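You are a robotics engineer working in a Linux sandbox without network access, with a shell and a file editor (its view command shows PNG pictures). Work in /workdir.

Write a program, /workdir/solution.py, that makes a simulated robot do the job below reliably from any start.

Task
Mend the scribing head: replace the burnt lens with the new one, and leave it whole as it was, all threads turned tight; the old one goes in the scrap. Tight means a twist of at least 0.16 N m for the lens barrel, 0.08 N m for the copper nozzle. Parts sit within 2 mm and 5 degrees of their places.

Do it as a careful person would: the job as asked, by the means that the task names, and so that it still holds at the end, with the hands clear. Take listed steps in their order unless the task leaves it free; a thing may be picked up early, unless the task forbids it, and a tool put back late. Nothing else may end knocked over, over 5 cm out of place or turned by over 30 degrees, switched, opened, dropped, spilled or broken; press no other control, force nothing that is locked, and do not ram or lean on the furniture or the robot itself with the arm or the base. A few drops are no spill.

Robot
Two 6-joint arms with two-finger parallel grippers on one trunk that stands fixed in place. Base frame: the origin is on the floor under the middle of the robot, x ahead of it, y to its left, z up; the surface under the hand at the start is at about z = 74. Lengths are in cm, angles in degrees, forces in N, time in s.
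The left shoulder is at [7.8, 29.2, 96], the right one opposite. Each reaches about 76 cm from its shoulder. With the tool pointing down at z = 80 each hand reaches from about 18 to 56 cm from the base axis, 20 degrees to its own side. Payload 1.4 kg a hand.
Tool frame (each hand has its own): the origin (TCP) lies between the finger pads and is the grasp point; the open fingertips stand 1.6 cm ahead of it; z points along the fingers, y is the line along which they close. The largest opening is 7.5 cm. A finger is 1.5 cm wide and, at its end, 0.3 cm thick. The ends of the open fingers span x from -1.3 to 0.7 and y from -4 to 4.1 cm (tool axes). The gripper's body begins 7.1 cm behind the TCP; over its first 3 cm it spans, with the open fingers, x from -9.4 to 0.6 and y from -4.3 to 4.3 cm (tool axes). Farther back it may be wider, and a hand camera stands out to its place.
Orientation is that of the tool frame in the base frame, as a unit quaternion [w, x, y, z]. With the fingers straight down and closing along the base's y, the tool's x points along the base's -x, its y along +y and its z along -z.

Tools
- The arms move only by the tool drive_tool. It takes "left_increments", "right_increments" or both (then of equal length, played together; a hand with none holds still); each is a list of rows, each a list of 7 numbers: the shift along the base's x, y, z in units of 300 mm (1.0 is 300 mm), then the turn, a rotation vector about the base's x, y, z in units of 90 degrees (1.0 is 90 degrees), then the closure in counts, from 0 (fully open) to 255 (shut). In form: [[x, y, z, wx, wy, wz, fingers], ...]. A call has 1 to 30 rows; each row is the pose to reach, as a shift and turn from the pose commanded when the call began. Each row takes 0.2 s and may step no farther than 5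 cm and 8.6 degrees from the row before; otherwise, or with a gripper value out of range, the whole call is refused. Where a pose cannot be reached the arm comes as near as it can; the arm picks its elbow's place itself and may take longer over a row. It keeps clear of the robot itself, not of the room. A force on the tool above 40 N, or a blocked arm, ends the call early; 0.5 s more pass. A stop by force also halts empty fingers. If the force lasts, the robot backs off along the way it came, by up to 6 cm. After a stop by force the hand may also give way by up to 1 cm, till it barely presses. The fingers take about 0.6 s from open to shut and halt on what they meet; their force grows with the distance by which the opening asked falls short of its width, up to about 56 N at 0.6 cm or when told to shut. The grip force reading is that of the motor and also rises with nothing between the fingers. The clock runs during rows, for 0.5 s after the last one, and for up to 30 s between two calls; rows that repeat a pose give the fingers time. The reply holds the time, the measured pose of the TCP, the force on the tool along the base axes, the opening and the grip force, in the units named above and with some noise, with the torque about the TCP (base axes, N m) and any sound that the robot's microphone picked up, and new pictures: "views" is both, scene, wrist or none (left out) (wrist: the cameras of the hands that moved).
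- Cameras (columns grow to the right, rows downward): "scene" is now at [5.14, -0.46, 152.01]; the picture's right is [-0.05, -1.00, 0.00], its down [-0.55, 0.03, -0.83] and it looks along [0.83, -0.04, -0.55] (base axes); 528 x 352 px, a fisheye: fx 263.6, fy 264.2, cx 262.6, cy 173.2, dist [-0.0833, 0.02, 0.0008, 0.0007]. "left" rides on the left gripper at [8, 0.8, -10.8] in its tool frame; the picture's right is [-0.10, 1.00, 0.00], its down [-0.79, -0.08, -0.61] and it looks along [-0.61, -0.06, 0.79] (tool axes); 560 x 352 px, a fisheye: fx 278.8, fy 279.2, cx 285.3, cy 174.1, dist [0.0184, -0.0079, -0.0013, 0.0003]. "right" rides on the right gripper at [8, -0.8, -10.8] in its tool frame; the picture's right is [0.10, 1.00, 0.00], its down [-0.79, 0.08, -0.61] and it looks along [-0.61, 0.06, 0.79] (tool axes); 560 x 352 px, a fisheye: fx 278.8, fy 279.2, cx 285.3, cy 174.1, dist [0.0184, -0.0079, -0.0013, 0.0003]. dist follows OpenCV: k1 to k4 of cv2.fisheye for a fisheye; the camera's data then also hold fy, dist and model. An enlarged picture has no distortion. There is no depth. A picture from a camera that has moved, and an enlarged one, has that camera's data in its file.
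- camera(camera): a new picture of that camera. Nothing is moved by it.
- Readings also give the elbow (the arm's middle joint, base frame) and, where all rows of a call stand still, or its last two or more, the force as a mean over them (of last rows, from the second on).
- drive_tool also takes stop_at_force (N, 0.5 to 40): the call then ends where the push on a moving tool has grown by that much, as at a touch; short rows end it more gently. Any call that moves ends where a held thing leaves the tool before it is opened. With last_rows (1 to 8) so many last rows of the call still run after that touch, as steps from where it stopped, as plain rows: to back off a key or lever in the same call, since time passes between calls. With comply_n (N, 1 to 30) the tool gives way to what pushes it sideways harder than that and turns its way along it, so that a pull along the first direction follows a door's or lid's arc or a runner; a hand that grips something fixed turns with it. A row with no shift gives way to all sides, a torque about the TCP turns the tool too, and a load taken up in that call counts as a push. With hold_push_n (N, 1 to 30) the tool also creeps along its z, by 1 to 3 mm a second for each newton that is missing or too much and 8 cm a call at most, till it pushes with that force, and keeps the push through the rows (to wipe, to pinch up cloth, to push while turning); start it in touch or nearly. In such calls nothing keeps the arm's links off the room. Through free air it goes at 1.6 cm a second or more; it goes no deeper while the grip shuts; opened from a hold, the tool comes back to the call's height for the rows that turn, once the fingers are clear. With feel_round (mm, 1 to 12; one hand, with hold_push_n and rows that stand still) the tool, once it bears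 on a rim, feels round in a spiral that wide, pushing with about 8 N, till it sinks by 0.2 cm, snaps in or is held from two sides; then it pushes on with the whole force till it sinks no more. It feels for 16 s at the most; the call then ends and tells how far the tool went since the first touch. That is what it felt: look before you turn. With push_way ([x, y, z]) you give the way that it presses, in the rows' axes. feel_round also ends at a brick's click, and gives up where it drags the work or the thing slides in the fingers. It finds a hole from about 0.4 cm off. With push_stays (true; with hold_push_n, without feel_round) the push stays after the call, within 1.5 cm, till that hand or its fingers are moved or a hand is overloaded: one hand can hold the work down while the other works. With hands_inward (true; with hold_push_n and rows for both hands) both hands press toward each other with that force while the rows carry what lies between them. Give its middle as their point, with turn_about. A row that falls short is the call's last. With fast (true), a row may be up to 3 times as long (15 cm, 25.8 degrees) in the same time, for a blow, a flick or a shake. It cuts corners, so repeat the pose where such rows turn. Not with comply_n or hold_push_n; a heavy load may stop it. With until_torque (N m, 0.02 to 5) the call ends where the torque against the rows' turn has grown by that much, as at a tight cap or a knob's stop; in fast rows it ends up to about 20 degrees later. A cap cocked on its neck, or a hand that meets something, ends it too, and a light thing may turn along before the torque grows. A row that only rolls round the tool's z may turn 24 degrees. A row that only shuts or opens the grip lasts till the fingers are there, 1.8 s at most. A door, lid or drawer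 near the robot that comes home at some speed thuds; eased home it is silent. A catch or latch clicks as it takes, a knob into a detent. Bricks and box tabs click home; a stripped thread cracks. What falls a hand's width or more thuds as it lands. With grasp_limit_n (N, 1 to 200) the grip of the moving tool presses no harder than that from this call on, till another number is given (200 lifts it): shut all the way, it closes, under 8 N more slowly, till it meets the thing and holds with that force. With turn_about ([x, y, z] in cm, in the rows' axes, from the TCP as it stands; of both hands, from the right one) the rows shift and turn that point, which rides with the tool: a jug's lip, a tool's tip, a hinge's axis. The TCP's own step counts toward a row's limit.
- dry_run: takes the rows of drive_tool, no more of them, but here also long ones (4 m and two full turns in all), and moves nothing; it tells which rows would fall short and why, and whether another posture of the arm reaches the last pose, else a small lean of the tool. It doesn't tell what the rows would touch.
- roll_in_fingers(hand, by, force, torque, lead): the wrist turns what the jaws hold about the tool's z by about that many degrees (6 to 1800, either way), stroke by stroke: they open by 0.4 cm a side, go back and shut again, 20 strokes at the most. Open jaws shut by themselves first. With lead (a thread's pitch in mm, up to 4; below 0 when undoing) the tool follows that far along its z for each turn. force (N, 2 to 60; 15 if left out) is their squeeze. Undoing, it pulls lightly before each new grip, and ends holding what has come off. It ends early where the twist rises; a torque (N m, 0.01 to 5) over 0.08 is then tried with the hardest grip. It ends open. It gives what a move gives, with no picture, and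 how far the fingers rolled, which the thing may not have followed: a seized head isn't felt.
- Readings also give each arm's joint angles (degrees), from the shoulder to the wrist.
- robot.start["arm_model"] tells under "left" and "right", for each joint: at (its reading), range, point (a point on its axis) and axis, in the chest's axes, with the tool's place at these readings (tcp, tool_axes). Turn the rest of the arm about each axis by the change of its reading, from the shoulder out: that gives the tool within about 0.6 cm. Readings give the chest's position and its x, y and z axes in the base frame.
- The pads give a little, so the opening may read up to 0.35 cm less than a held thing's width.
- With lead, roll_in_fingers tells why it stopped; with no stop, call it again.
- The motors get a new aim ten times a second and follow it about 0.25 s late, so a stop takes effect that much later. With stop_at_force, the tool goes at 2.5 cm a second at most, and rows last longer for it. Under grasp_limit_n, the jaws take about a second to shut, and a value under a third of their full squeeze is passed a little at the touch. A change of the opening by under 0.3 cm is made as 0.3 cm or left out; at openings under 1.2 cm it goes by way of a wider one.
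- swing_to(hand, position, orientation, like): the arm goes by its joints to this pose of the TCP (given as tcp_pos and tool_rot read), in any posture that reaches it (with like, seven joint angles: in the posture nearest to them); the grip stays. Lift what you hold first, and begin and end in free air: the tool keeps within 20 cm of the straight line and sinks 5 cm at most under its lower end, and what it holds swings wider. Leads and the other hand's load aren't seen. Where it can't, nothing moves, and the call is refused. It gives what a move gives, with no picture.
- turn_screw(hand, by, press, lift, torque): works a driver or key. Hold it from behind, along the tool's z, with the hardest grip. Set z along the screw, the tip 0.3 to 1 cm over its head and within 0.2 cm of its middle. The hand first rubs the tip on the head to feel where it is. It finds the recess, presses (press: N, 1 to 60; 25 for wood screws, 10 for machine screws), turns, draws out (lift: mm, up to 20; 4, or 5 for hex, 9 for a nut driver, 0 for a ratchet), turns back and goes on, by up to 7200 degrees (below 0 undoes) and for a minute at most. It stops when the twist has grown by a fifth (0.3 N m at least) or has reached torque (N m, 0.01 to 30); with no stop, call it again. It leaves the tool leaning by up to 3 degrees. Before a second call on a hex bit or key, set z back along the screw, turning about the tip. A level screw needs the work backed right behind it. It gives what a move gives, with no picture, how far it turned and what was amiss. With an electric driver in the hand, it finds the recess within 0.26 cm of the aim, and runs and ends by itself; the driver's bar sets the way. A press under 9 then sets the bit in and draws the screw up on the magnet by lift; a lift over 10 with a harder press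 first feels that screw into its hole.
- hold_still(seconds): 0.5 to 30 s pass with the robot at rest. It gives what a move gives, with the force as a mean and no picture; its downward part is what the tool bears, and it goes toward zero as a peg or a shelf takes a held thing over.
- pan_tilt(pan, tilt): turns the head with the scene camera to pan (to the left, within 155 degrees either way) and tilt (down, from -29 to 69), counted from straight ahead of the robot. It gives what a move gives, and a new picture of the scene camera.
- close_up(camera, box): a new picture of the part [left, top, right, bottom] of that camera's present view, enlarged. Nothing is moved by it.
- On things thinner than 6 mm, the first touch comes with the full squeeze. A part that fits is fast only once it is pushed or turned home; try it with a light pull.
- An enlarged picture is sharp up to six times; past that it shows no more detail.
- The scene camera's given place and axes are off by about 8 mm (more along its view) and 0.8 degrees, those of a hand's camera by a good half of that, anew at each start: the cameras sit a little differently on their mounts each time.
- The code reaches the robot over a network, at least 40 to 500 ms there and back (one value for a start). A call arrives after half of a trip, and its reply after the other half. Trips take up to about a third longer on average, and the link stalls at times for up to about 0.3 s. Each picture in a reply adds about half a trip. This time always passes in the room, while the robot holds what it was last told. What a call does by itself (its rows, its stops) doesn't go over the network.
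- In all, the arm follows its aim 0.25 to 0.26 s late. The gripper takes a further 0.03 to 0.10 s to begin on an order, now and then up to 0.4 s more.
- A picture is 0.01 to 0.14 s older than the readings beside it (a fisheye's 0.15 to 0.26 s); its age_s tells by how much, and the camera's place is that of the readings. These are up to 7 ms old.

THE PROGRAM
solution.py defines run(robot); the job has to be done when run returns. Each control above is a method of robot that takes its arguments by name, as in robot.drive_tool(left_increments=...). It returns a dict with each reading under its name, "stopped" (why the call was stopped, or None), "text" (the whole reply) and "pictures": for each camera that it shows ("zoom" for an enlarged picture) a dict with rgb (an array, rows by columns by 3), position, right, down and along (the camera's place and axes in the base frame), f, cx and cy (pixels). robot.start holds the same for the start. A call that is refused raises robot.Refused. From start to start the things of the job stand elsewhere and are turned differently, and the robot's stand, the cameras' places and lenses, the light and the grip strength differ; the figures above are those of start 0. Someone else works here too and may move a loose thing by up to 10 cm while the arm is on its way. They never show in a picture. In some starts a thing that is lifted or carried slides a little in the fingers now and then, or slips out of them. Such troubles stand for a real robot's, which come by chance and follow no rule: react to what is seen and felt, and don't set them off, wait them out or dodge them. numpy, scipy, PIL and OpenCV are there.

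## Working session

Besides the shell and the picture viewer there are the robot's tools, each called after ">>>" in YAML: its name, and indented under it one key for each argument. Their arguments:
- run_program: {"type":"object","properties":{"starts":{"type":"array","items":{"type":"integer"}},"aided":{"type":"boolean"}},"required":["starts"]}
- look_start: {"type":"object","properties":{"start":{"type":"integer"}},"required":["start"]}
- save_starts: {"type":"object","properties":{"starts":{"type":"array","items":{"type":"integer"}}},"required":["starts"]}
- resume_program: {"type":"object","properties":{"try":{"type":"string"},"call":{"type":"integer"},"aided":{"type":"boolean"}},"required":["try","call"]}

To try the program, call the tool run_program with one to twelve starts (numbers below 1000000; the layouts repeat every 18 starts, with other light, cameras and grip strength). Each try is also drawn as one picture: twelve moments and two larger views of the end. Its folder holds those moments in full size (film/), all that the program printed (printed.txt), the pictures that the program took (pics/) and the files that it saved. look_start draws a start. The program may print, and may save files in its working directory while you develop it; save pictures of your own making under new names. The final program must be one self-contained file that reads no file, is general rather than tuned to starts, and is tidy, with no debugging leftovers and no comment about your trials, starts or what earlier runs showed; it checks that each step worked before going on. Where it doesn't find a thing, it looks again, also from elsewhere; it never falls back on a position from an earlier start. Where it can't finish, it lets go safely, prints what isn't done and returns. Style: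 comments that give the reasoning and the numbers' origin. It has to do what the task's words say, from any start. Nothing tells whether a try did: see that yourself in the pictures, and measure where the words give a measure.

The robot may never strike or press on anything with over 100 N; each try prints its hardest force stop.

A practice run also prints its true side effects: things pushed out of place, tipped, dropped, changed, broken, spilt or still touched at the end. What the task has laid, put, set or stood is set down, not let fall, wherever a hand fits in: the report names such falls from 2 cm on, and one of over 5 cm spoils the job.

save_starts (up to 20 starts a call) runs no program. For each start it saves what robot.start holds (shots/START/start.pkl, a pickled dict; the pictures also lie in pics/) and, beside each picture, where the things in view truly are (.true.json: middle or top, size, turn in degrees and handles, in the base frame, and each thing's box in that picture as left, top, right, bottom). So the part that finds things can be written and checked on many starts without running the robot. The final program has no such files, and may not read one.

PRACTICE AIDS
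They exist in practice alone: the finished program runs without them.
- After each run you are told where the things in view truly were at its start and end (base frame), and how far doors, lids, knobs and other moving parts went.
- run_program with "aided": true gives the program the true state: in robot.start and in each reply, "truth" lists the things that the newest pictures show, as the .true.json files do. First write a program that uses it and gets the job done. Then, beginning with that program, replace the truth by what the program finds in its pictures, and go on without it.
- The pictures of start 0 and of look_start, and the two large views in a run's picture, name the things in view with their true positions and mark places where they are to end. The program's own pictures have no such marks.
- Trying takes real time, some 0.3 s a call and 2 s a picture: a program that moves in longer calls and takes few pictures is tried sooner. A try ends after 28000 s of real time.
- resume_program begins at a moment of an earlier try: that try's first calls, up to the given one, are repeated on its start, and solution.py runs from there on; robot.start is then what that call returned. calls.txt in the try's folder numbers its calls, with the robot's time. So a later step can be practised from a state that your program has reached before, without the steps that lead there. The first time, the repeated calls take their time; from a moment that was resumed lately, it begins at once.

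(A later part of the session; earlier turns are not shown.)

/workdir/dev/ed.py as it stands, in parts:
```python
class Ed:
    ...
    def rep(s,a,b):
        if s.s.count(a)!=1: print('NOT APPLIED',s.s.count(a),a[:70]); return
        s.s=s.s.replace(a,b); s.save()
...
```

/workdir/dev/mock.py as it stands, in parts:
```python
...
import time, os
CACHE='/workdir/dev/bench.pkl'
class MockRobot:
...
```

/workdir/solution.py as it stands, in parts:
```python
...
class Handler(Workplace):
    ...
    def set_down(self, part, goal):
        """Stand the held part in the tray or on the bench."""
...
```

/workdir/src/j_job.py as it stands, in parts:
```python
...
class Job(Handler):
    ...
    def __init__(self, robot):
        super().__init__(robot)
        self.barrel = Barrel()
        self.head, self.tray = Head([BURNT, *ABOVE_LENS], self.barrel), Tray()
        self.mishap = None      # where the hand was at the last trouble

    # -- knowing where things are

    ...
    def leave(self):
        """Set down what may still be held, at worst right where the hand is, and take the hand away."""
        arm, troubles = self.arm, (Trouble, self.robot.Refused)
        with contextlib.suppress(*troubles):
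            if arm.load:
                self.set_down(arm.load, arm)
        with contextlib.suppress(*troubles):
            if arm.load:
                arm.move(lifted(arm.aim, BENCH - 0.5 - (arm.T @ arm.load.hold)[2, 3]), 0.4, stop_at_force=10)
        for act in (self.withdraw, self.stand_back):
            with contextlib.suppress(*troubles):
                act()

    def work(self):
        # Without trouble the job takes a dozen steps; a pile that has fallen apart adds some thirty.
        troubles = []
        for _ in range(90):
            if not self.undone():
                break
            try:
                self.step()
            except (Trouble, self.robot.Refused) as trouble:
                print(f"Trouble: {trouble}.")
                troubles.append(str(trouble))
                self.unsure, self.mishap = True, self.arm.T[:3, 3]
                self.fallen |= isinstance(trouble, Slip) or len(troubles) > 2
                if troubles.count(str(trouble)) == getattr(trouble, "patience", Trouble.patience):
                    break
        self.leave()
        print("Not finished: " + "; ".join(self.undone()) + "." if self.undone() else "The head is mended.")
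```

```bash
cd /workdir; cat src/d_arm.py src/e_bench.py src/f_plan.py
```

```text
# ---------------------------------------------------------------- the arms

JOINTS = [0, 1, 3, 4, 5, 6]     # of the seven angles in the readings, the third never moves
OPEN, TIP = 7.5, 1.6            # widest opening, and the fingertips ahead of the TCP


# A finger's silhouette in its camera: up the pad's far edge, over the tip and down the finger's back.
# Tool frame, with y counted from the pad's face; triangulated from pictures at several openings.
FINGER = np.array([(-5.03, 0.23, -3.41), (-1.81, -0.01, 0.12), (-0.49, -0.02, 1.56), (0.5, -0.02, 1.6),
                   (0.55, 0.26, 1.7), (0.66, 0.73, -1.2), (0.77, 2.23, -4.97)])


def finger_solids(opening):
    """The two fingers, and the slide that they run on, in the tool frame."""
    tip = np.vstack([FINGER[1:6], [(-2.9, 0.05, -1.2), (0.66, 0, -1.2)]])
    root = np.array([*tip[-3:], (0.8, 2.9, -6.7), (0.8, 0.3, -6.7), (-7.5, 0.3, -6.7)])
    fingers = [(shape + [0, opening / 2, 0]) * [1, side, 1] for side in (1, -1) for shape in (tip, root)]
    return [*fingers, cuboid(pose([-4.3, 0, 0]), 5.1, 6.0, -9.0, -6.5)]


def finger_outline(view, T, opening):
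    edges = []
    for side in (1, -1):
        corners = (FINGER + [0, opening / 2, 0]) * [1, side, 1]
        outward = [(0, -side, 0)] * 3 + [(1, 0, 1)] + [(0, side, 0)] * 2
        for start, end, out, count in zip(corners, corners[1:], outward, (10, 8, 8, 5, 14, 16)):
            points = start + np.linspace(0.15, 0.85, count)[:, None] * (end - start)
            edges.append(edge("dark", points, unit(end - start), out))
    return unhidden(view, placed(T, edges), [])


class Arm:
    """One arm. Its readings are off by degrees, so it carries a model of that error, which every sight of
    the head improves. All poses that go in and out are true ones by that model."""

    # Doubt about each joint's reading: a fixed offset, a drift over 60 degrees of travel, and the sag
    # under the arm's weight (degrees per N m); then about the camera's turn on its mount.
    DOUBT = np.r_[0.7, 2.0, 2.5, 2.5, 2.0, 3.5, [0.4] * 6, 0.01, 0.15, 0.3, 1.0, 1.0, 0.01, [0.45] * 3]

    def __init__(self, robot, side):
        self.robot, self.side = robot, side
        start = robot.start
        model, chest = start["arm_model"][side], pose(start["chest position"], np.array(start["chest axes"]).T)
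        self.zero = np.array(model["at"])[JOINTS]
        self.limits = np.array(model["range"])[JOINTS]
        self.points = apply(chest, np.array(model["point"])[JOINTS])
        self.axes = unit(np.array(model["axis"])[JOINTS] @ chest[:3, :3].T)
        self.tool = chest @ pose(model["tcp"], Rotation.from_matrix(np.array(model["tool_axes"]).T).as_matrix())
        self.shoulder = self.points[0]
        self.errors = np.zeros(len(self.DOUBT))
        self.sightings = []
        self.take(start)
        self.command = self.read
        self.closure = 0
        self.load = None
        self.mount = inv(self.read) @ View(start["pictures"][side]).given    # the camera as the robot places it
        self.mount_error = np.zeros(3)

    # -- kinematics

    def chain(self, angles):
        """For rows of joint angles: the tool's poses, and each joint's point and axis."""
        angles = np.atleast_2d(angles)
        R, t = np.tile(np.eye(3), (len(angles), 1, 1)), np.zeros((len(angles), 3))
        points, axes = [], []
        for point, axis, angle in zip(self.points, self.axes, (angles - self.zero).T):
            points.append(R @ point + t)
            axes.append(R @ axis)
            R = R @ rot(angle[:, None] * axis)
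            t = points[-1] - R @ point
        return pose(t, R) @ self.tool, np.stack(points, 1), np.stack(axes, 1)

    def misreading(self, angles, errors):
        """True minus read joint angles."""
        T, points, axes = self.chain(angles)
        # Rough link masses (kg) suffice: the sag per N m is fitted.
        links = [(1.4, points[:, 1:3].mean(1)), (1.0, points[:, 2:4].mean(1)), (0.45, points[:, 3:5].mean(1)),
                 (0.4, points[:, 5]), (0.7, (T @ [-4, 0, -8, 1])[:, :3])]
        weight = np.stack([sum(mass * 0.098 * (np.cross(UP, centre - points[:, j]) * axes[:, j]).sum(1)
                               for mass, centre in links[max(0, j - 1):]) for j in range(6)], 1)
        usual = np.array([0, 30, 90, 60, 90, 0]), np.array([0, 8, 5, 0, 0, 0])     # a working posture, its torques
        return errors[:6] + errors[6:12] * (angles - usual[0]) / 60 + errors[12:18] * (weight - usual[1])

    def correction(self, angles, errors):
        """What takes a read pose to the true one."""
        angles = np.atleast_2d(angles)
        return self.chain(angles + self.misreading(angles, errors))[0] @ np.linalg.inv(self.chain(angles)[0])

    def solve(self, poses):
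        """The joint readings at which the tool truly has these poses, and their room to the joints' ends."""
        poses = np.array(poses).reshape(-1, 4, 4)
        way = poses[:, :3, 3] - 16 * poses[:, :3, 2] - 4 * poses[:, :3, 0] - self.shoulder      # to the wrist
        bearing = np.degrees(np.arctan2(way[:, 1], way[:, 0]))
        angles = np.tile([0.0, 30, 80, 60, 90, 0], (len(poses), 1))
        heading = np.degrees(np.arctan2(-poses[:, 0, 1], poses[:, 1, 1]))
        angles[:, [0, 5]] = np.c_[bearing, wrap(bearing - heading)] * self.axes[0, 2]       # the arms mirror each other
        for _ in range(14):
            T, points, axes = self.chain(angles)
            # A radian of turn counts as much as 20 cm of way.
            turn = np.radians(rotvec(poses[:, :3, :3] @ T[:, :3, :3].transpose(0, 2, 1)))
            miss = np.c_[poses[:, :3, 3] - T[:, :3, 3], 20 * turn]
            J = np.concatenate([np.cross(axes, T[:, None, :3, 3] - points), 20 * axes], 2)
            step = np.degrees(np.linalg.solve(J @ J.transpose(0, 2, 1) + 0.5 * np.eye(6), J @ miss[..., None])[..., 0])
            angles = angles + step * np.minimum(1, 25 / np.maximum(np.abs(step).max(1, keepdims=True), 1e-9))
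        angles = angles - self.misreading(angles - self.misreading(angles, self.errors), self.errors)
        # The elbow is kept 12 degrees short of straight, where the arm would lose a direction.
        ends = self.limits + np.outer([0, 0, 1, 0, 0, 0], [22, 0])
        room = np.minimum(angles - ends[:, 0], ends[:, 1] - angles).min(1)
        return angles, np.where(np.linalg.norm(miss, axis=1) < 0.02, room, -90)

    # -- readings

    def take(self, reply):
        side = self.side
        w, x, y, z = reply[side + "_tool_rot"]
        self.read = pose(reply[side + "_tcp_pos"], Rotation.from_quat([x, y, z, w]).as_matrix())
        self.angles = np.array(reply[side + "_joint angles"])[JOINTS]
        self.opening = reply[side + "_opening"]
        self.force = np.array(reply.get(side + "_mean force", reply[side + "_contact_force"]))
        self.moment = np.array(reply[side + "_moment"])
        self.reply = reply

    @property
    def T(self):
        return self.correction(self.angles, self.errors)[0] @ self.read

    @property
    def aim(self):
        """Where the hand is told to be."""
        return self.correction(self.angles, self.errors)[0] @ self.command

    @property
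    def lag(self):
        return gap(self.read, self.command)

    def bearing(self, point):
        return direction(point[:2] - self.shoulder[:2])

    def distance(self, point):
        return norm(np.asarray(point)[:2] - self.shoulder[:2])

    # -- moving

    def send(self, rows, **options):
        """Command these poses, as the robot reads them. Returns why it stopped early, if it did."""
        for first in range(0, len(rows), 30):
            chunk = rows[first:first + 30]
            increments = [[*map(float, gap(T, self.command) / [30, 30, 30, 90, 90, 90]), self.closure] for T in chunk]
            self.take(self.robot.drive_tool(**{self.side + "_increments": increments}, views="none", **options))
            stopped = self.reply["stopped"]
            # After a stop, or a row that fell short, the robot commands the place where the hand has got to.
            self.command = self.read if stopped or "out of reach" in self.reply["text"] else chunk[-1]
            load = self.load
            if load and self.opening < load.width - 0.8:
                self.load = None
                raise Slip(f"the {load.name} slipped out of the fingers")
            if load and "left the tool" in (stopped or ""):
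                raise Slip(f"some of the {load.name} slipped out of the fingers")
            if stopped:
                return stopped
        return None

    def follow(self, poses, rest=1, **options):
        """Go through these poses and stay `rest` rows at the last."""
        angles, room = self.solve(poses)
        if room.min() < 0:
            raise Trouble(f"a pose is out of the {self.side} arm's reach")
        poses = list(self.chain(angles)[0])
        limits = (14.0, 25.0) if options.get("fast") else (4.8, 8.5)
        rows = [T for A, B in zip([self.command] + poses, poses) for T in line(A, B, *limits)]
        return self.send(rows + rows[-1:] * rest, **options)

    def move(self, goal, step=1.0, **options):
        return self.follow(line(self.aim, goal, step), **options)

    def settle(self, goal, tolerance):
        """Move, and make up for what the hand falls short. The servos make up for about half by themselves."""
        for attempt in range(3):
            miss = gap(goal, self.T)
            if norm(miss[:3]) < tolerance:
                break
            self.move(nudge(self.aim, 0.6 * miss) if attempt else goal)

    def open_to(self, width):
        self.load = None
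        closure = int(round(255 * (1 - width / OPEN)))
        if closure != self.closure:
            self.closure = closure
            self.send([self.command] * 3)

    def squeeze(self, force, width):
        """Shut the fingers. Whether they have met something this wide; the pads give up to 0.35 cm."""
        self.closure = 255
        for _ in range(2):      # the gripper is sometimes late
            self.send([self.command] * 4, grasp_limit_n=force)
            if self.opening < width + 0.15:
                break
        return width - 0.45 < self.opening < width + 0.15

    # -- seeing

    def locate(self, view):
        """Put a view of this hand's camera where the camera truly is."""
        view.mount = pose(self.mount_error) @ inv(self.read) @ view.given
        view.T = self.T @ pose(R=rot(self.errors[18:])) @ view.mount
        view.covers = [apply(self.T, solid) for solid in finger_solids(self.opening)]
        return view

    def find_fingers(self):
        """The camera sits up to 1.3 cm from its given place. The fingers in its picture tell where."""
        def outline(view, T):
            return finger_outline(view, T, self.opening)

        view = self.look(apply(self.T, np.vstack([(FINGER[1:6] + [0, self.opening / 2, 0]) * [1, s, 1] for s in (1, -1)])), 35)
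        depths = [pose(unit(self.T[:3, 3] - view.eye) * d) @ self.T for d in np.arange(-1.5, 1.6, 0.3)]
        fit = refine(view, outline, search(view, outline, depths, 1.2), [1, 1, 1, 0.3, 0.3, 0.3], 0.25, self.T)
        if fit.share > 0.6:
            self.mount_error -= apply(inv(self.T), fit.T[:3, 3])
        return fit.share > 0.6

    def learn(self, view, fit, stand):
        """Take in a sight of the head, which stands level on the bench, and fit the error model anew. Sights
        with the same `stand` show it at the same place. Returns the head's pose."""
        _, points, axes = self.chain(self.angles)
        # Play in the joints, about 0.12 degrees each, is what the model can't follow.
        play = np.c_[np.radians(np.cross(axes[0], fit.T[:3, 3] - points[0])), axes[0]]
        doubt = fit.doubt + 0.12 ** 2 * play.T @ play + np.diag(np.square([0.01] * 3 + [0.1] * 3))
        self.sightings.append((self.angles, self.read, view.mount @ inv(view.T) @ fit.T,
                               np.linalg.cholesky(np.linalg.inv(doubt)).T, stand))
        angles, read, seen, weights, stands = map(np.array, zip(*self.sightings))

        def misses(errors, trust):
            heads = self.correction(angles, errors) @ read @ pose(R=rot(errors[18:])) @ seen
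            result = np.zeros((len(heads), 6))
            for each in np.unique(stands):
                rows = np.flatnonzero(stands == each)
                level = standing(heads[rows[-1], :2, 3], yaw_of(heads[rows[-1]]))
                miss = np.c_[heads[rows, :3, 3] - level[:3, 3], rotvec(heads[rows, :3, :3] @ level[:3, :3].T)]
                W = weights[rows] * trust[rows, None, None]
                miss, free = (W @ miss[..., None]).ravel(), W[:, :, [0, 1, 5]].reshape(-1, 3)
                result[rows] = (miss - free @ np.linalg.lstsq(free, miss, rcond=None)[0]).reshape(-1, 6)
            return result.ravel()

        trust = np.ones(len(angles))
        for _ in range(3):
            miss = misses(self.errors, trust)
            J = np.stack([(misses(self.errors + 0.01 * step, trust) - miss) / 0.01 for step in np.diag(self.DOUBT)], 1)
            step = np.linalg.solve(J.T @ J + np.eye(len(self.DOUBT)), -J.T @ miss - self.errors / self.DOUBT)
            self.errors = self.errors + step * self.DOUBT
            # A sight that disagrees with the rest, as of a head that was tipped or pushed, loses its say.
            trust = 1 / np.sqrt(1 + np.square((miss + J @ step).reshape(-1, 6) / trust[:, None]).sum(1) / 16)
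        self.trust = trust
        before = view.T
        self.locate(view)
        return view.T @ inv(before) @ fit.T

    def look(self, points, border=8):
        """An enlarged picture that holds these points."""
        wide = View(self.robot.start["pictures"][self.side])
        wide.T = self.T @ pose(self.mount_error) @ self.mount
        return self.locate(enlarge(self.robot, self.side, wide, points, border))

    def glance(self):
        return self.locate(View(self.robot.camera(camera=self.side)["pictures"][self.side]))


def enlarge(robot, camera, wide, points, border):
    uv = np.clip(wide.pix(points), 0, wide.size)
    # A box under a sixth of the picture's width shows no more detail.
    half = np.clip(np.ptp(uv, axis=0).max() / 2 + border, wide.size[0] / 12, wide.size[1] / 2)
    middle = np.clip((uv.min(0) + uv.max(0)) / 2, half, wide.size - half)
    box = [int(v) for v in (*(middle - half), *(middle + half))]
    return View(robot.close_up(camera=camera, box=box)["pictures"]["zoom"])


# ---------------------------------------------------------------- the bench

class Bench:
    """What the scene camera shows of the bench itself: where it is bare, and where the leaflet stands."""

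    CELL, CORNER, SHAPE = 0.5, np.array([10.0, -65.0]), (160, 260)      # a map of all that the arms reach
    LEAFLET = np.array([14.5, 21.0, 28.7])      # a tilted A3 sheet: how far it leans back, half its width, its height

    def __init__(self, view, head):
        self.shift = np.zeros(2)        # from the scene camera's idea of a place to the arm's
        cells = np.moveaxis(np.indices(self.SHAPE), 0, -1) * self.CELL + self.CORNER
        uv = view.pix(np.c_[cells.reshape(-1, 2), np.full(cells[..., 0].size, BENCH)]).reshape(cells.shape)
        top = cv2.remap(cv2.GaussianBlur(view.image, (0, 0), 0.6), np.float32(uv), None, cv2.INTER_LINEAR)
        around = np.abs(np.linalg.norm(cells - head.T[:2, 3], axis=-1) - 8) < 2
        top = top / np.median(top[around], axis=0)
        light = top.mean(-1)
        tint = np.ptp(cv2.GaussianBlur(top / light[..., None], (0, 0), 1.5), axis=-1)
        self.leaflet = self.find_leaflet(top[..., 0], (tint < 0.08) & (light > 0.65) & (light < 1.2), head)
        # Bare bench has the tint of the grey round the head and no edges. The floor is much alike, but it
        # is not joined to what lies beside or behind the head.
        even = (tint < 0.04) & (np.hypot(*np.gradient(light)) < 0.04) & (np.abs(light - 1) < 0.3)
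        regions, _ = ndimage.label(ndimage.binary_opening(even, iterations=3))
        behind = (cells - head.T[:2, 3]) @ (head.T[:2, 3] if self.leaflet is None else self.leaflet[:2, 0]) > 0
        bare = np.isin(regions, regions[around & behind]) & (regions > 0)
        self.room = ndimage.distance_transform_edt(bare) * self.CELL
        self.open = ndimage.distance_transform_edt(~bare) * self.CELL < 3       # where a ring may roll to

    def occupy(self, xy):
        """Something has turned up here."""
        cells = np.moveaxis(np.indices(self.SHAPE), 0, -1) * self.CELL + self.CORNER
        self.room = np.minimum(self.room, np.linalg.norm(cells + self.shift - xy, axis=-1) - 5)

    def at(self, image, xy):
        cells = (np.asarray(xy)[..., :2] - self.shift - self.CORNER) / self.CELL
        return ndimage.map_coordinates(np.float32(image), np.moveaxis(cells, -1, 0), order=1)

    def find_leaflet(self, light, grey, head):
        """Its foot is a long straight step from grey bench to cream paper, somewhere behind the head.
        The pose's x points behind it."""
        best, best_score = None, 0.15
        grid = np.moveaxis(np.mgrid[3:40:self.CELL, -55:55], 0, -1)
        for yaw in range(-76, 77, 2):
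            turn = rot(UP * yaw)[:2, :2]
            points = head.T[:2, 3] + grid @ turn.T
            step = self.at(light, points + 0.5 * turn[:, 0]) - self.at(light, points - 0.5 * turn[:, 0])
            step = np.clip(step, 0, 0.6) * (0.3 + 0.7 * self.at(grey, points - 2 * turn[:, 0]))
            score = ndimage.uniform_filter1d(step, int(2 * self.LEAFLET[1]), axis=1, mode="constant")
            if score.max() > best_score:
                best, best_score = standing(points.reshape(-1, 2)[score.argmax()], yaw), score.max()
        return best

    def in_leaflet(self, points):
        return apply(inv(self.leaflet), points - [*self.shift, 0])

    def printed(self, eye, point):
        """Whether the line of sight to this point runs into the leaflet: what seems to be there is a drawing."""
        if self.leaflet is None:
            return False
        return bool((self.leaflet_gap(np.linspace(eye, point, 200)) < 0.01).any())

    def leaflet_gap(self, points):
        """About how far these points are from the leaflet and the space under it."""
        if self.leaflet is None:
            return np.full(len(points), np.inf)
        (x, y, z), (back, half, height) = self.in_leaflet(points).T, self.LEAFLET
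        return np.max([(z * back - x * height) / np.hypot(back, height), np.abs(y) - half - 2, z - height], axis=0)


# ---------------------------------------------------------------- keeping clear

SHELF = np.array([17.3, 45.0, 86.3])    # the robot's own shelf as dry_run shows it: front, half width, top
HEADINGS = np.arange(-104, 105, 8)      # from the bearing of a place; the wrist rolls 118 degrees either way


def hand_cloud(opening, load=None):
    """Balls (x, y, z, radius) that fill the hand, the camera's line of sight and the load, in the tool frame."""
    points = np.vstack([(2 * solid[:, None] + solid).reshape(-1, 3) / 3 for solid in finger_solids(opening)])
    points = points[np.unique(np.round(points / 1.5), axis=0, return_index=True)[1]]
    if load:
        points = np.vstack([points, *load.solids(load.hold)])
    camera = [(8.9, 0, -12, 2.2), (4.5, 0, -13, 2), (6, 0, -8, 0.5), (4, 0, -5, 0.5)]
    return np.vstack([np.c_[points, np.zeros(len(points))], camera, [(-4.3, 0, z, 4.5) for z in (-13, -18, -23)]])


class Planner:
    """Finds poses and ways for one hand that are within reach and clear of these things."""

    def __init__(self, arm, bench, things, opening, load=None):
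        self.arm, self.bench, self.things, self.cloud = arm, bench, things, hand_cloud(opening, load)

    def clearance(self, poses):
        poses = np.array(poses)
        points = (self.cloud[:, :3] @ poses[:, :3, :3].transpose(0, 2, 1) + poses[:, None, :3, 3]).reshape(-1, 3)
        # The leaflet counts as 1.5 cm nearer, since only the scene camera has placed it. The post is the arm's own root.
        gaps = [self.bench.leaflet_gap(points) - 1.5, box_gap(points, SHELF), post_gap(points - self.arm.shoulder, 7, -30, 30),
                *(thing.distance(points) for thing in self.things)]
        gaps = np.min(gaps, axis=0).reshape(len(poses), -1) - self.cloud[:, 3]
        # The hand has to come close to the bench: half a centimetre above it is ample, and the very fingertips may touch it.
        heights = points[:, 2].reshape(len(poses), -1) - self.cloud[:, 3] - BENCH + 1.0 * (self.cloud[:, 2] > 1)
        return np.minimum(gaps, 4 * heights).min(1)

    def room(self, poses):
        """Degrees left to the joints' ends. The wrist's motors stand out by 7.5 cm, and a centimetre
        between them and the leaflet counts as 3 degrees."""
        angles, room = self.arm.solve(poses)
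        wrist = self.arm.chain(angles)[1][:, 3:5].reshape(-1, 3)
        return np.minimum(room, 3 * (self.bench.leaflet_gap(wrist).reshape(-1, 2).min(1) - 7.5))

    def costs(self, place, hold, back=0.0, rise=0.0):
        """For each heading, how awkward it is to have this hold on a part at `place`, to back off from
        there and to lift it. Returns the headings and their costs, infinite where it can't be done."""
        headings = self.arm.bearing(place[:3, 3]) + HEADINGS
        grips = held_at(place, hold, headings)
        # A part on its side can be taken from two opposite headings only, and nothing from below.
        skew = np.abs(wrap(heading_of(grips) - headings))
        costs = np.where((skew < 15) & (grips[:, 2, 2] < -0.4), np.abs(HEADINGS) / 150 + skew / 10, np.inf)
        for measure, least, ample, weight in ((self.clearance, 0.4, 2, 2), (self.room, 3, 15, 1 / 8)):
            left = np.isfinite(costs)
            if left.any():
                value = measure([*grips[left], *backed(grips[left], back), *lifted(grips[left], rise)]).reshape(3, -1).min(0)
                costs[left] += np.where(value > least, weight * np.maximum(0, ample - value), np.inf)
        return headings, costs

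    def best(self, *arguments):
        headings, costs = self.costs(*arguments)
        return costs.min(), headings[costs.argmin()]

    def swing(self, A, B, step):
        """A straight way on which the hand turns about the vertical in the sense that its wrist allows."""
        def heading(T):
            bearing = self.arm.bearing(T[:3, 3])
            return bearing + wrap(heading_of(T) - bearing)

        turn = heading(B) - heading(A)
        rest = gap(pose(B[:3, 3], rot(-UP * turn) @ B[:3, :3]), A)
        count = int(np.ceil(max(1, norm(rest[:3]) / step, (abs(turn) + norm(rest[3:])) / 8)))
        return [nudge(nudge(A, rest * share), np.r_[0, 0, 0, UP * turn * share]) for share in np.arange(1, count + 1) / count]

    def route(self, goal, step):
        """Poses from where the hand is to the goal: straight, or else the shortest of many ways by two corners."""
        start = self.arm.aim
        need = min(1.5, *self.clearance([start, goal])) - 0.15

        def passable(poses):
            return self.clearance(poses).min() > need and self.room(poses).min() > 0.5

        straight = self.swing(start, goal, step)
        if passable(straight):
            return straight
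        asides = [np.zeros(3)] + [radius * rot(UP * angle)[:, 0] for radius in (5, 11) for angle in range(0, 360, 45)]
        ways = []
        for rise in (0, 2.5, 5, 8, 11, 15):
            corners = []
            for end in (start, goal):
                level = min(start[2, 3], goal[2, 3]) + rise
                options = [pose(aside) @ lifted(end, max(0, level - end[2, 3])) for aside in asides]
                legs = [nudge(end, gap(corner, end) * share) for corner in options for share in (0.25, 0.5, 0.75, 1)]
                good = (self.clearance(legs) > need) & (self.room(legs) > 0.5)
                corners.append([corner for corner, free in zip(options, good.reshape(-1, 4).all(1)) if free])
            for A, B in itertools.product(*corners):
                places = np.array([start, A, B, goal])[:, :3, 3]
                ways.append((np.linalg.norm(np.diff(places, axis=0), axis=1).sum(), A, B))
        for _, A, B in sorted(ways, key=lambda way: way[0]):
            if passable(self.swing(A, B, 3)):
                # The hand trails its command by a row or so: a pause at the corners keeps it from cutting them.
                return [*line(start, A, step), A, *self.swing(A, B, step), B, *line(B, goal, step)]
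        raise Trouble("no clear way for the hand")
```

```bash
cd /workdir; cat src/g_place.py src/i_wrench.py src/z_run.py
```

```text
# ---------------------------------------------------------------- finding things and going to them

class Workplace:
    """The two arms, the things that stand on the bench, and the means to see and reach them."""

    def __init__(self, robot):
        self.robot = robot
        self.arms = [Arm(robot, side) for side in ("left", "right")]
        self.calibrated = None  # the arm by whose idea the things' places are given
        self.things = []        # those on the bench whose place is known
        self.head = self.tray = None
        self.bench = self.overview = None
        self.unsure = False     # whether something has gone wrong since the head was last inspected
        self.fallen = False     # whether parts may lie in any attitude

    # -- moving

    @property
    def idle(self):
        return self.arms[self.arm is self.arms[0]]

    def nearer_arm(self, thing):
        """The arm at work, unless the other is nearer to a thing by 6 cm."""
        return min(self.arms, key=lambda arm: arm.distance(thing.T[:3, 3]) - 6 * (arm is self.arm))

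    def use(self, arm):
        """Go on with this arm. Each has its own errors, and so its own idea of where things are."""
        if arm is not self.arm:
            self.stand_back()
            self.arm = arm
            self.calibrate(self.head)

    def planner(self, opening, but=(), load=None):
        return Planner(self.arm, self.bench, [thing for thing in self.things if thing not in but], opening, load)

    def travel(self, goal):
        arm = self.arm
        if arm.follow(self.planner(arm.opening, load=arm.load).route(goal, 2.0 if arm.load else 3.0)):
            self.things = [thing for thing in self.things if not thing.toppled]     # it may have gone for a false find
            raise Bump("the arm was stopped on its way")

    def withdraw(self):
        """Open the fingers and take them straight up, over the height of the whole head."""
        arm = self.arm
        arm.open_to(min(OPEN, max(arm.opening, Barrel.width) + 1.2))
        way = line(arm.aim, lifted(arm.aim, max(0, BENCH + 17.5 - arm.aim[2, 3])))
        way = list(itertools.compress(way, np.minimum.accumulate(arm.solve(way)[1]) > 0.5))
        if way:
            arm.follow(way)

    def stand_back(self, inward=0):
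        """Take the hand up and out to its side, where it hides nothing from the scene camera."""
        arm = self.arm
        side = np.sign(arm.shoulder[1])
        goal = tool_pose([*(arm.shoulder + 24 * rot(UP * 20 * side)[:, 0])[:2], 101], (20 - inward) * side)
        if self.bench:
            self.travel(goal)
        else:
            arm.move(goal, 4)

    def face(self, head, lean=15, side=0.5):
        """Bring the camera before the head. `side`, from 0 to 1, chooses among the headings within reach."""
        for hold in (holding(17, lean, 7), holding(15, lean + 12, 9), holding(13, lean + 24, 11)):
            headings, costs = self.planner(OPEN).costs(head.T, hold)
            if (costs < 3).any():
                heading = np.percentile(headings[costs < 3], 10 + 80 * side, method="nearest")
                return self.travel(held_at(head.T, hold, heading))
        raise Trouble("the head is out of reach")

    # -- looking

    def look(self, *things, margin=0.3):
        """An enlarged picture of these things from the hand."""
        if self.arm.load:
            self.arm.load.T = self.arm.T @ self.arm.load.hold
        points = np.vstack([solid for thing in things for solid in thing.solids(thing.T)])
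        return self.arm.look(np.vstack([points + margin * step for step in (*np.eye(3), *-np.eye(3))]))

    def shaded(self, view, thing):
        """The view with all that stands before this thing as covers."""
        def distance(thing):
            return norm(apply(thing.T, UP * thing.height) - view.eye)

        others = [other for other in (*self.things, self.arm.load) if other and other is not self.tray
                  and not other.holds(thing) and distance(other) < distance(thing)]
        return view.covered([solid for other in others for solid in other.solids(other.T)])

    def fit(self, view, thing, reach, slack=STANDING, yaws=(0,)):
        """Fit a thing within `reach` of its pose, and keep the new pose if it is there."""
        view, held = self.shaded(view, thing), thing is self.arm.load
        guess = thing.guess(view, thing.T, reach, yaws)
        if thing.toppled and not held:
            fit = refine(view, thing.visible, guess, TOPPLED, 0.4)
            if reach > 2:       # a clear view from above: another attitude may turn out to suit it much better
                fit.score += 5
                fit = weigh_rivals(view, thing, fit, thing.sure)
                if fit.share < thing.sure:
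                    fit = best_fit(view, thing, [fit, fit_fallen(view, thing, apply(thing.T, UP * thing.mark()[1]))])
        else:
            prior = thing.T if slack is FREE else standing(guess[:2, 3], yaw_of(guess), thing.floor)
            fit = refine(view, thing.visible, guess, slack, 0.3, prior)
        # A single part in the fingers can't be mistaken for another.
        there = fit.share > thing.seen and ((held and len(thing.rings) < 2) or thing.genuine(view, fit.T))
        if there:
            thing.T = fit.T
        return there

    def see(self, thing, reach):
        yaws = (0, -6, 6, -12, 12) if len(thing.yaws) > 1 else (0,)
        return self.fit(self.look(thing, margin=reach), thing, reach, yaws=yaws)

    def spot(self, view, thing, near):
        """Seek a thing all over a view, and list it among the bench's things if it is found."""
        others = [other for other in self.things if other is not thing]
        from_hand = view.eye[2] < BENCH + 55
        thing.toppled, fits = self.fallen and thing not in (self.head, self.tray), []
        for mark in marks(view, thing):
            # From afar a drawing is not to be told from a part that stands before it.
            end = mark if from_hand else view.onto(view.pix(mark), BENCH)[0]
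            away = 0 if near is None else norm((mark - near)[:2])
            if away > 35 or (self.bench and self.bench.printed(view.eye, end)):
                continue
            # The valves at the bench's side have white knobs and plates, which nearly pass for the spacer.
            suspect = thing.mark()[0] == "white" and away > 15
            if suspect and not self.bench.at(self.bench.open, mark[None])[0]:
                continue
            if thing.toppled and from_hand:
                # In one attitude or another, a ring would pass for the collar or the nozzle.
                if any(other.distance(np.linspace(view.eye, mark, 100)).min() < -0.5 for other in others):
                    continue
                close = self.arm.look(cuboid(pose(mark), *[thing.height / 2 + 2.5] * 2, 0, 0))
                fit = fit_fallen(close, thing, mark)
                # Hidden edges are left out there, so what counts is that enough are found, and not on a known thing.
                if fit.share > (0.82 if suspect else 0.68) and fit.score > 30:
                    centre = apply(fit.T, UP * thing.height / 2)
                    if all(other.distance(centre) > 0.1 for other in others) and not self.bench.printed(view.eye, centre):
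                        fits.append(fit)
            elif all(other is self.tray or norm((mark - other.centre)[:2]) > 2.5 for other in others):
                fit = fit_standing(view, thing, mark)
                # Half of a ring's 80 points would suit a corner of the tray too, or the nozzle behind a finger.
                fits += [fit] * (fit.share > thing.sure and (fit.count > 55 or not thing.rings))
        if fits:
            thing.T, thing.floor = max(fits, key=lambda fit: fit.share).T, BENCH
            self.things = [*others, thing]
        return bool(fits)

    def scan(self, views, things, near=None):
        """Seek these things in these views. Of piles that have a ring in common, the first to be found
        counts. Whether none is left to be found."""
        wanted = list(things)
        for view in views:
            for thing in things:
                if thing in wanted and self.spot(view, thing, near):
                    wanted = [other for other in wanted if not thing.holds(other)]
            if not wanted:
                return True
        return False

    def scene_views(self):
        """Enlarged, overlapping pictures of the bench from the scene camera, the middle ones first."""
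        for y in (-21, 21, -60, 60):
            view = enlarge(self.robot, "scene", self.overview, cuboid(standing((46, y)), 28, 32, 0, 0), 0)
            view.T = pose([*self.bench.shift, 0]) @ view.T if self.bench else view.T
            view.covers = [cuboid(pose([SHELF[0] - 6, 0, 0]), 5, SHELF[1], SHELF[2] - 1, SHELF[2] - 1)]
            yield view

    def views_round(self, point):
        """From the empty hand, on up to three sides of a point."""
        hold = holding(17, 5, 8)
        headings, costs = self.planner(self.arm.opening).costs(standing(point), hold)
        headings = headings[np.isfinite(costs)]
        for heading in np.unique(np.percentile(headings, [50, 10, 90], method="nearest")) if len(headings) else ():
            self.travel(held_at(standing(point), hold, heading))
            yield self.arm.glance()

    def all_views(self, near):
        """From where the hand is, from round the point where a thing was lost, from the scene camera,
        and from round each known thing. A hand that is carrying something stays where it is, and fallen
        parts are sought from close by first."""
        if self.arm.load or not self.fallen:
            yield self.arm.glance()
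        if self.arm.load:
            yield from self.scene_views()
            return
        if near is not None:
            yield from self.views_round(near)
        self.stand_back()
        yield from self.scene_views()
        for thing in self.things:
            yield from self.views_round(thing.centre)

    def seek(self, thing):
        """The head or the tray is not where it was."""
        if not self.scan(self.all_views(thing.T[:3, 3]), [thing], thing.T[:3, 3]):
            raise Trouble(f"the {thing.name} is nowhere to be seen")

    def calibrate(self, head):
        """Look at the head from several sides, to learn by how much this arm's readings are off."""
        arm, before = self.arm, head.T
        arm.open_to(OPEN)
        first = stand = 100 * len(arm.sightings)
        wanted = [(15, 0.5), (15, 1), (15, 0), (0, 0.5)]        # lean and side
        for _ in range(8):
            self.face(head, *wanted[0])
            if not arm.mount_error.any():
                arm.find_fingers()
            # At first the camera may point 6 degrees off and lie 2 cm beside its place.
            reach = 2.0 if len(wanted) < 4 else 4.5
            view = self.look(head, margin=reach / 2)
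            guess = head.guess(view, head.T, reach, range(-8, 9, 4))
            fit = refine(view, head.visible, guess, [2, 2, 2, 5, 5, 5], 0.4)
            if fit.share < 0.75:
                self.seek(head)
                stand += 1
                continue
            stand += int(len(wanted) < 3 and norm(fit.T[:2, 3] - head.T[:2, 3]) > 1)
            seen = arm.learn(view, fit, stand)
            head.T = standing(seen[:2, 3], yaw_of(seen))
            wanted.pop(0)
            if not wanted:
                break
        else:
            raise Trouble("the head can't be seen clearly from the hand")
        self.calibrated = arm
        # The scene camera errs alike for all things, unless it was the head that has been moved.
        shift = (head.T - before)[:2, 3]
        if stand == first and norm(shift) < 4:
            self.bench.shift += shift
            for thing in self.things:
                if thing is not head:
                    thing.T = pose([*shift, 0]) @ thing.T


# ---------------------------------------------------------------- threads

class Wrench:
    """The fingers round a thread of the head, turning it in strokes: `sense` is 1 to undo it, -1 to do it up.
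    The head stands loose, so the hand presses it down: each newton lets it withstand about 0.04 N m more."""

    def __init__(self, handler, thread, sense):
        self.handler, self.thread, self.sense = handler, thread, sense
        self.arm, self.head = handler.arm, handler.head
        self.ends = None        # the headings at which a stroke begins and ends
        self.middle = None      # one between them, at which the hand can back off
        self.stiffness = None   # N per cm, of the arm when it presses down here
        self.hold, self.heading = handler.reach_for(self.head, thread.height, thread.width, self.choose)

    def choose(self):
        """The hold that allows the longest stroke, and the heading at which to come down."""
        head, height = self.head, self.thread.height
        planner, best = self.handler.planner(self.thread.width + 1.6, but=[head]), None
        for lean in (15, 24, 32, 6):
            hold = holding(height, lean)
            headings, costs = planner.costs(head.T, hold)
            labels, count = ndimage.label(costs < 3)
            hovers = planner.costs(head.T, hold, self.handler.standoff(head, height))[1] < 3
            for label in range(1, count + 1):
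                run, starts = headings[labels == label][::self.sense], headings[(labels == label) & hovers][::self.sense]
                if len(starts) and (best is None or len(run) > best[0] + 3):
                    best, self.ends, self.middle = (len(run), hold, starts[0]), run[[0, -1]], starts[len(starts) // 2]
        if best is None:
            raise Trouble("the head is out of reach")
        return best[1:]

    @property
    def room(self):
        """Degrees left in this stroke."""
        return self.sense * (self.ends[1] - self.heading)

    def turn(self, heading, press=0.0, step=15, **options):
        """Turn the hand about the head's axis, pressing with so many newtons."""
        axis, start = lifted(self.head.T, -press / (self.stiffness or 20)), self.heading
        headings = np.linspace(start, heading, int(np.ceil(abs(heading - start) / step)) + 1)
        stopped = self.arm.follow([held_at(axis, self.hold, each) for each in headings], fast=step > 8, **options)
        self.heading = self.ends.mean() + wrap(heading_of(self.arm.T) - self.ends.mean()) if stopped else heading
        return stopped

    def stroke(self, angle, press, step=15, **options):
        """Turn the thread on by this angle, or as far as the stroke goes."""
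        start = self.heading
        self.turn(np.clip(start + self.sense * angle, *sorted(self.ends)), press, step, **options)
        self.thread.undone += self.heading - start

    def grip(self):
        if not self.arm.squeeze(56, self.thread.width):
            raise Trouble(f"the fingers did not shut on the {self.thread.name}")
        if self.stiffness is None:
            self.turn(self.heading, 12, rest=2)
            self.stiffness = np.clip(20 * self.arm.force[2] / 12, 10, 30)

    def release(self, heading):
        """Open, turn to this heading and centre the fingers anew. What the head has turned along, the thread has not."""
        head = self.head
        self.arm.open_to(self.thread.width + 1.6)
        self.turn(heading, step=20)
        view, yaw = self.handler.look(head), yaw_of(head.T)
        if not (self.handler.fit(view, head, 0.8, yaws=range(-15, 16, 5)) or self.handler.fit(view, head, 1.5, yaws=range(-90, 90, 5))):
            raise Trouble("the head can't be seen between the fingers")
        dragged = wrap(yaw_of(head.T) - yaw, 180)
        head.dragged += dragged
        self.thread.undone -= dragged
        self.arm.settle(held_at(head.T, self.hold, heading), 0.13)

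    def twist(self):
        """Turn on in steps till the wrist twice reads the thread's torque; whether it does within this stroke."""
        torque, press = self.thread.torque, self.thread.press
        self.turn(self.heading, press, rest=2)
        start, tight = self.heading, False
        while self.room > 1 and not tight:
            # The wrist winds up by 0.15 N m a degree, and a thread draws tight over some 15 degrees.
            loose = self.arm.moment[2] < 0.4 * torque and abs(self.heading - start) > 4
            self.stroke(7 if loose else torque / 0.3, press, 8)
            if self.arm.moment[2] > torque:
                self.turn(self.heading, press, rest=0)
                tight = self.arm.moment[2] > torque
        self.arm.send([self.arm.read])      # unwound, the hand does not spring aside as it opens
        return tight

    def leave(self):
        self.handler.let_go(self.head, self.thread.height, self.thread.width)


def run(robot):
    Job(robot).work()
```

```bash
cd /workdir; cp -r src src_v6; python3 - <<'EOF'
import sys
sys.path.insert(0,'/workdir/dev')
from ed import Ed
print(open('/workdir/dev/ed.py').read())
e=Ed('j_job.py')
e.rep('''        self.mishap = None      # where the hand was at the last trouble
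''','''        self.mishap = None      # where the hand was at the last trouble
        self.setbacks = (Trouble, robot.Refused, ValueError)    # the last is raised by a fit that breaks down
''')
e.rep('''        arm, troubles = self.arm, (Trouble, self.robot.Refused)
        with contextlib.suppress(*troubles):
            if arm.load:
                self.set_down(arm.load, arm)
        with contextlib.suppress(*troubles):
''','''        arm = self.arm
        with contextlib.suppress(*self.setbacks):
            if arm.load:
                self.set_down(arm.load, arm)
        with contextlib.suppress(*self.setbacks):
''')
e.rep('''            with contextlib.suppress(*troubles):
                act()''','''            with contextlib.suppress(*self.setbacks):
                act()''')
e.rep("except (Trouble, self.robot.Refused) as trouble:","except self.setbacks as trouble:")
EOF
diff src/j_job.py src_v6/j_job.py; cat src/*.py > solution.py; python3 -m pyflakes solution.py 2>&1 | head; python3 -c "import solution"; grep -nE "open\(|pickle|truth|start [0-9]|TODO|debug" solution.py; awk 'length>140' solution.py | wc -l; cd dev; OMP_NUM_THREADS=1 timeout 200 python3 mock.py q 0 7 2>&1 | tail -5
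```

```text
class Ed:
    def __init__(s,name): s.f='/workdir/src/'+name; s.s=open(s.f).read()
    def rep(s,a,b):
        if s.s.count(a)!=1: print('NOT APPLIED',s.s.count(a),a[:70]); return
        s.s=s.s.replace(a,b); s.save()
    def between(s,a,b,new):
        i=s.s.index(a); j=s.s.index(b,i) if b else len(s.s); s.s=s.s[:i]+new+s.s[j:]; s.save()
    def save(s): open(s.f,'w').write(s.s)

14d13
<         self.setbacks = (Trouble, robot.Refused, ValueError)    # the last is raised by a fit that breaks down
198,199c197,198
<         arm = self.arm
<         with contextlib.suppress(*self.setbacks):
---
>         arm, troubles = self.arm, (Trouble, self.robot.Refused)
>         with contextlib.suppress(*troubles):
202c201
<         with contextlib.suppress(*self.setbacks):
---
>         with contextlib.suppress(*troubles):
206c205
<             with contextlib.suppress(*self.setbacks):
---
>             with contextlib.suppress(*troubles):
217c216
<             except self.setbacks as trouble:
---
>             except (Trouble, self.robot.Refused) as trouble:
python3.13: No module named pyflakes
0
The head is mended.
0 left ok 18s rows 934 calls 134 looks 55 
The head is mended.
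7 left ok 12s rows 932 calls 131 looks 54 
```

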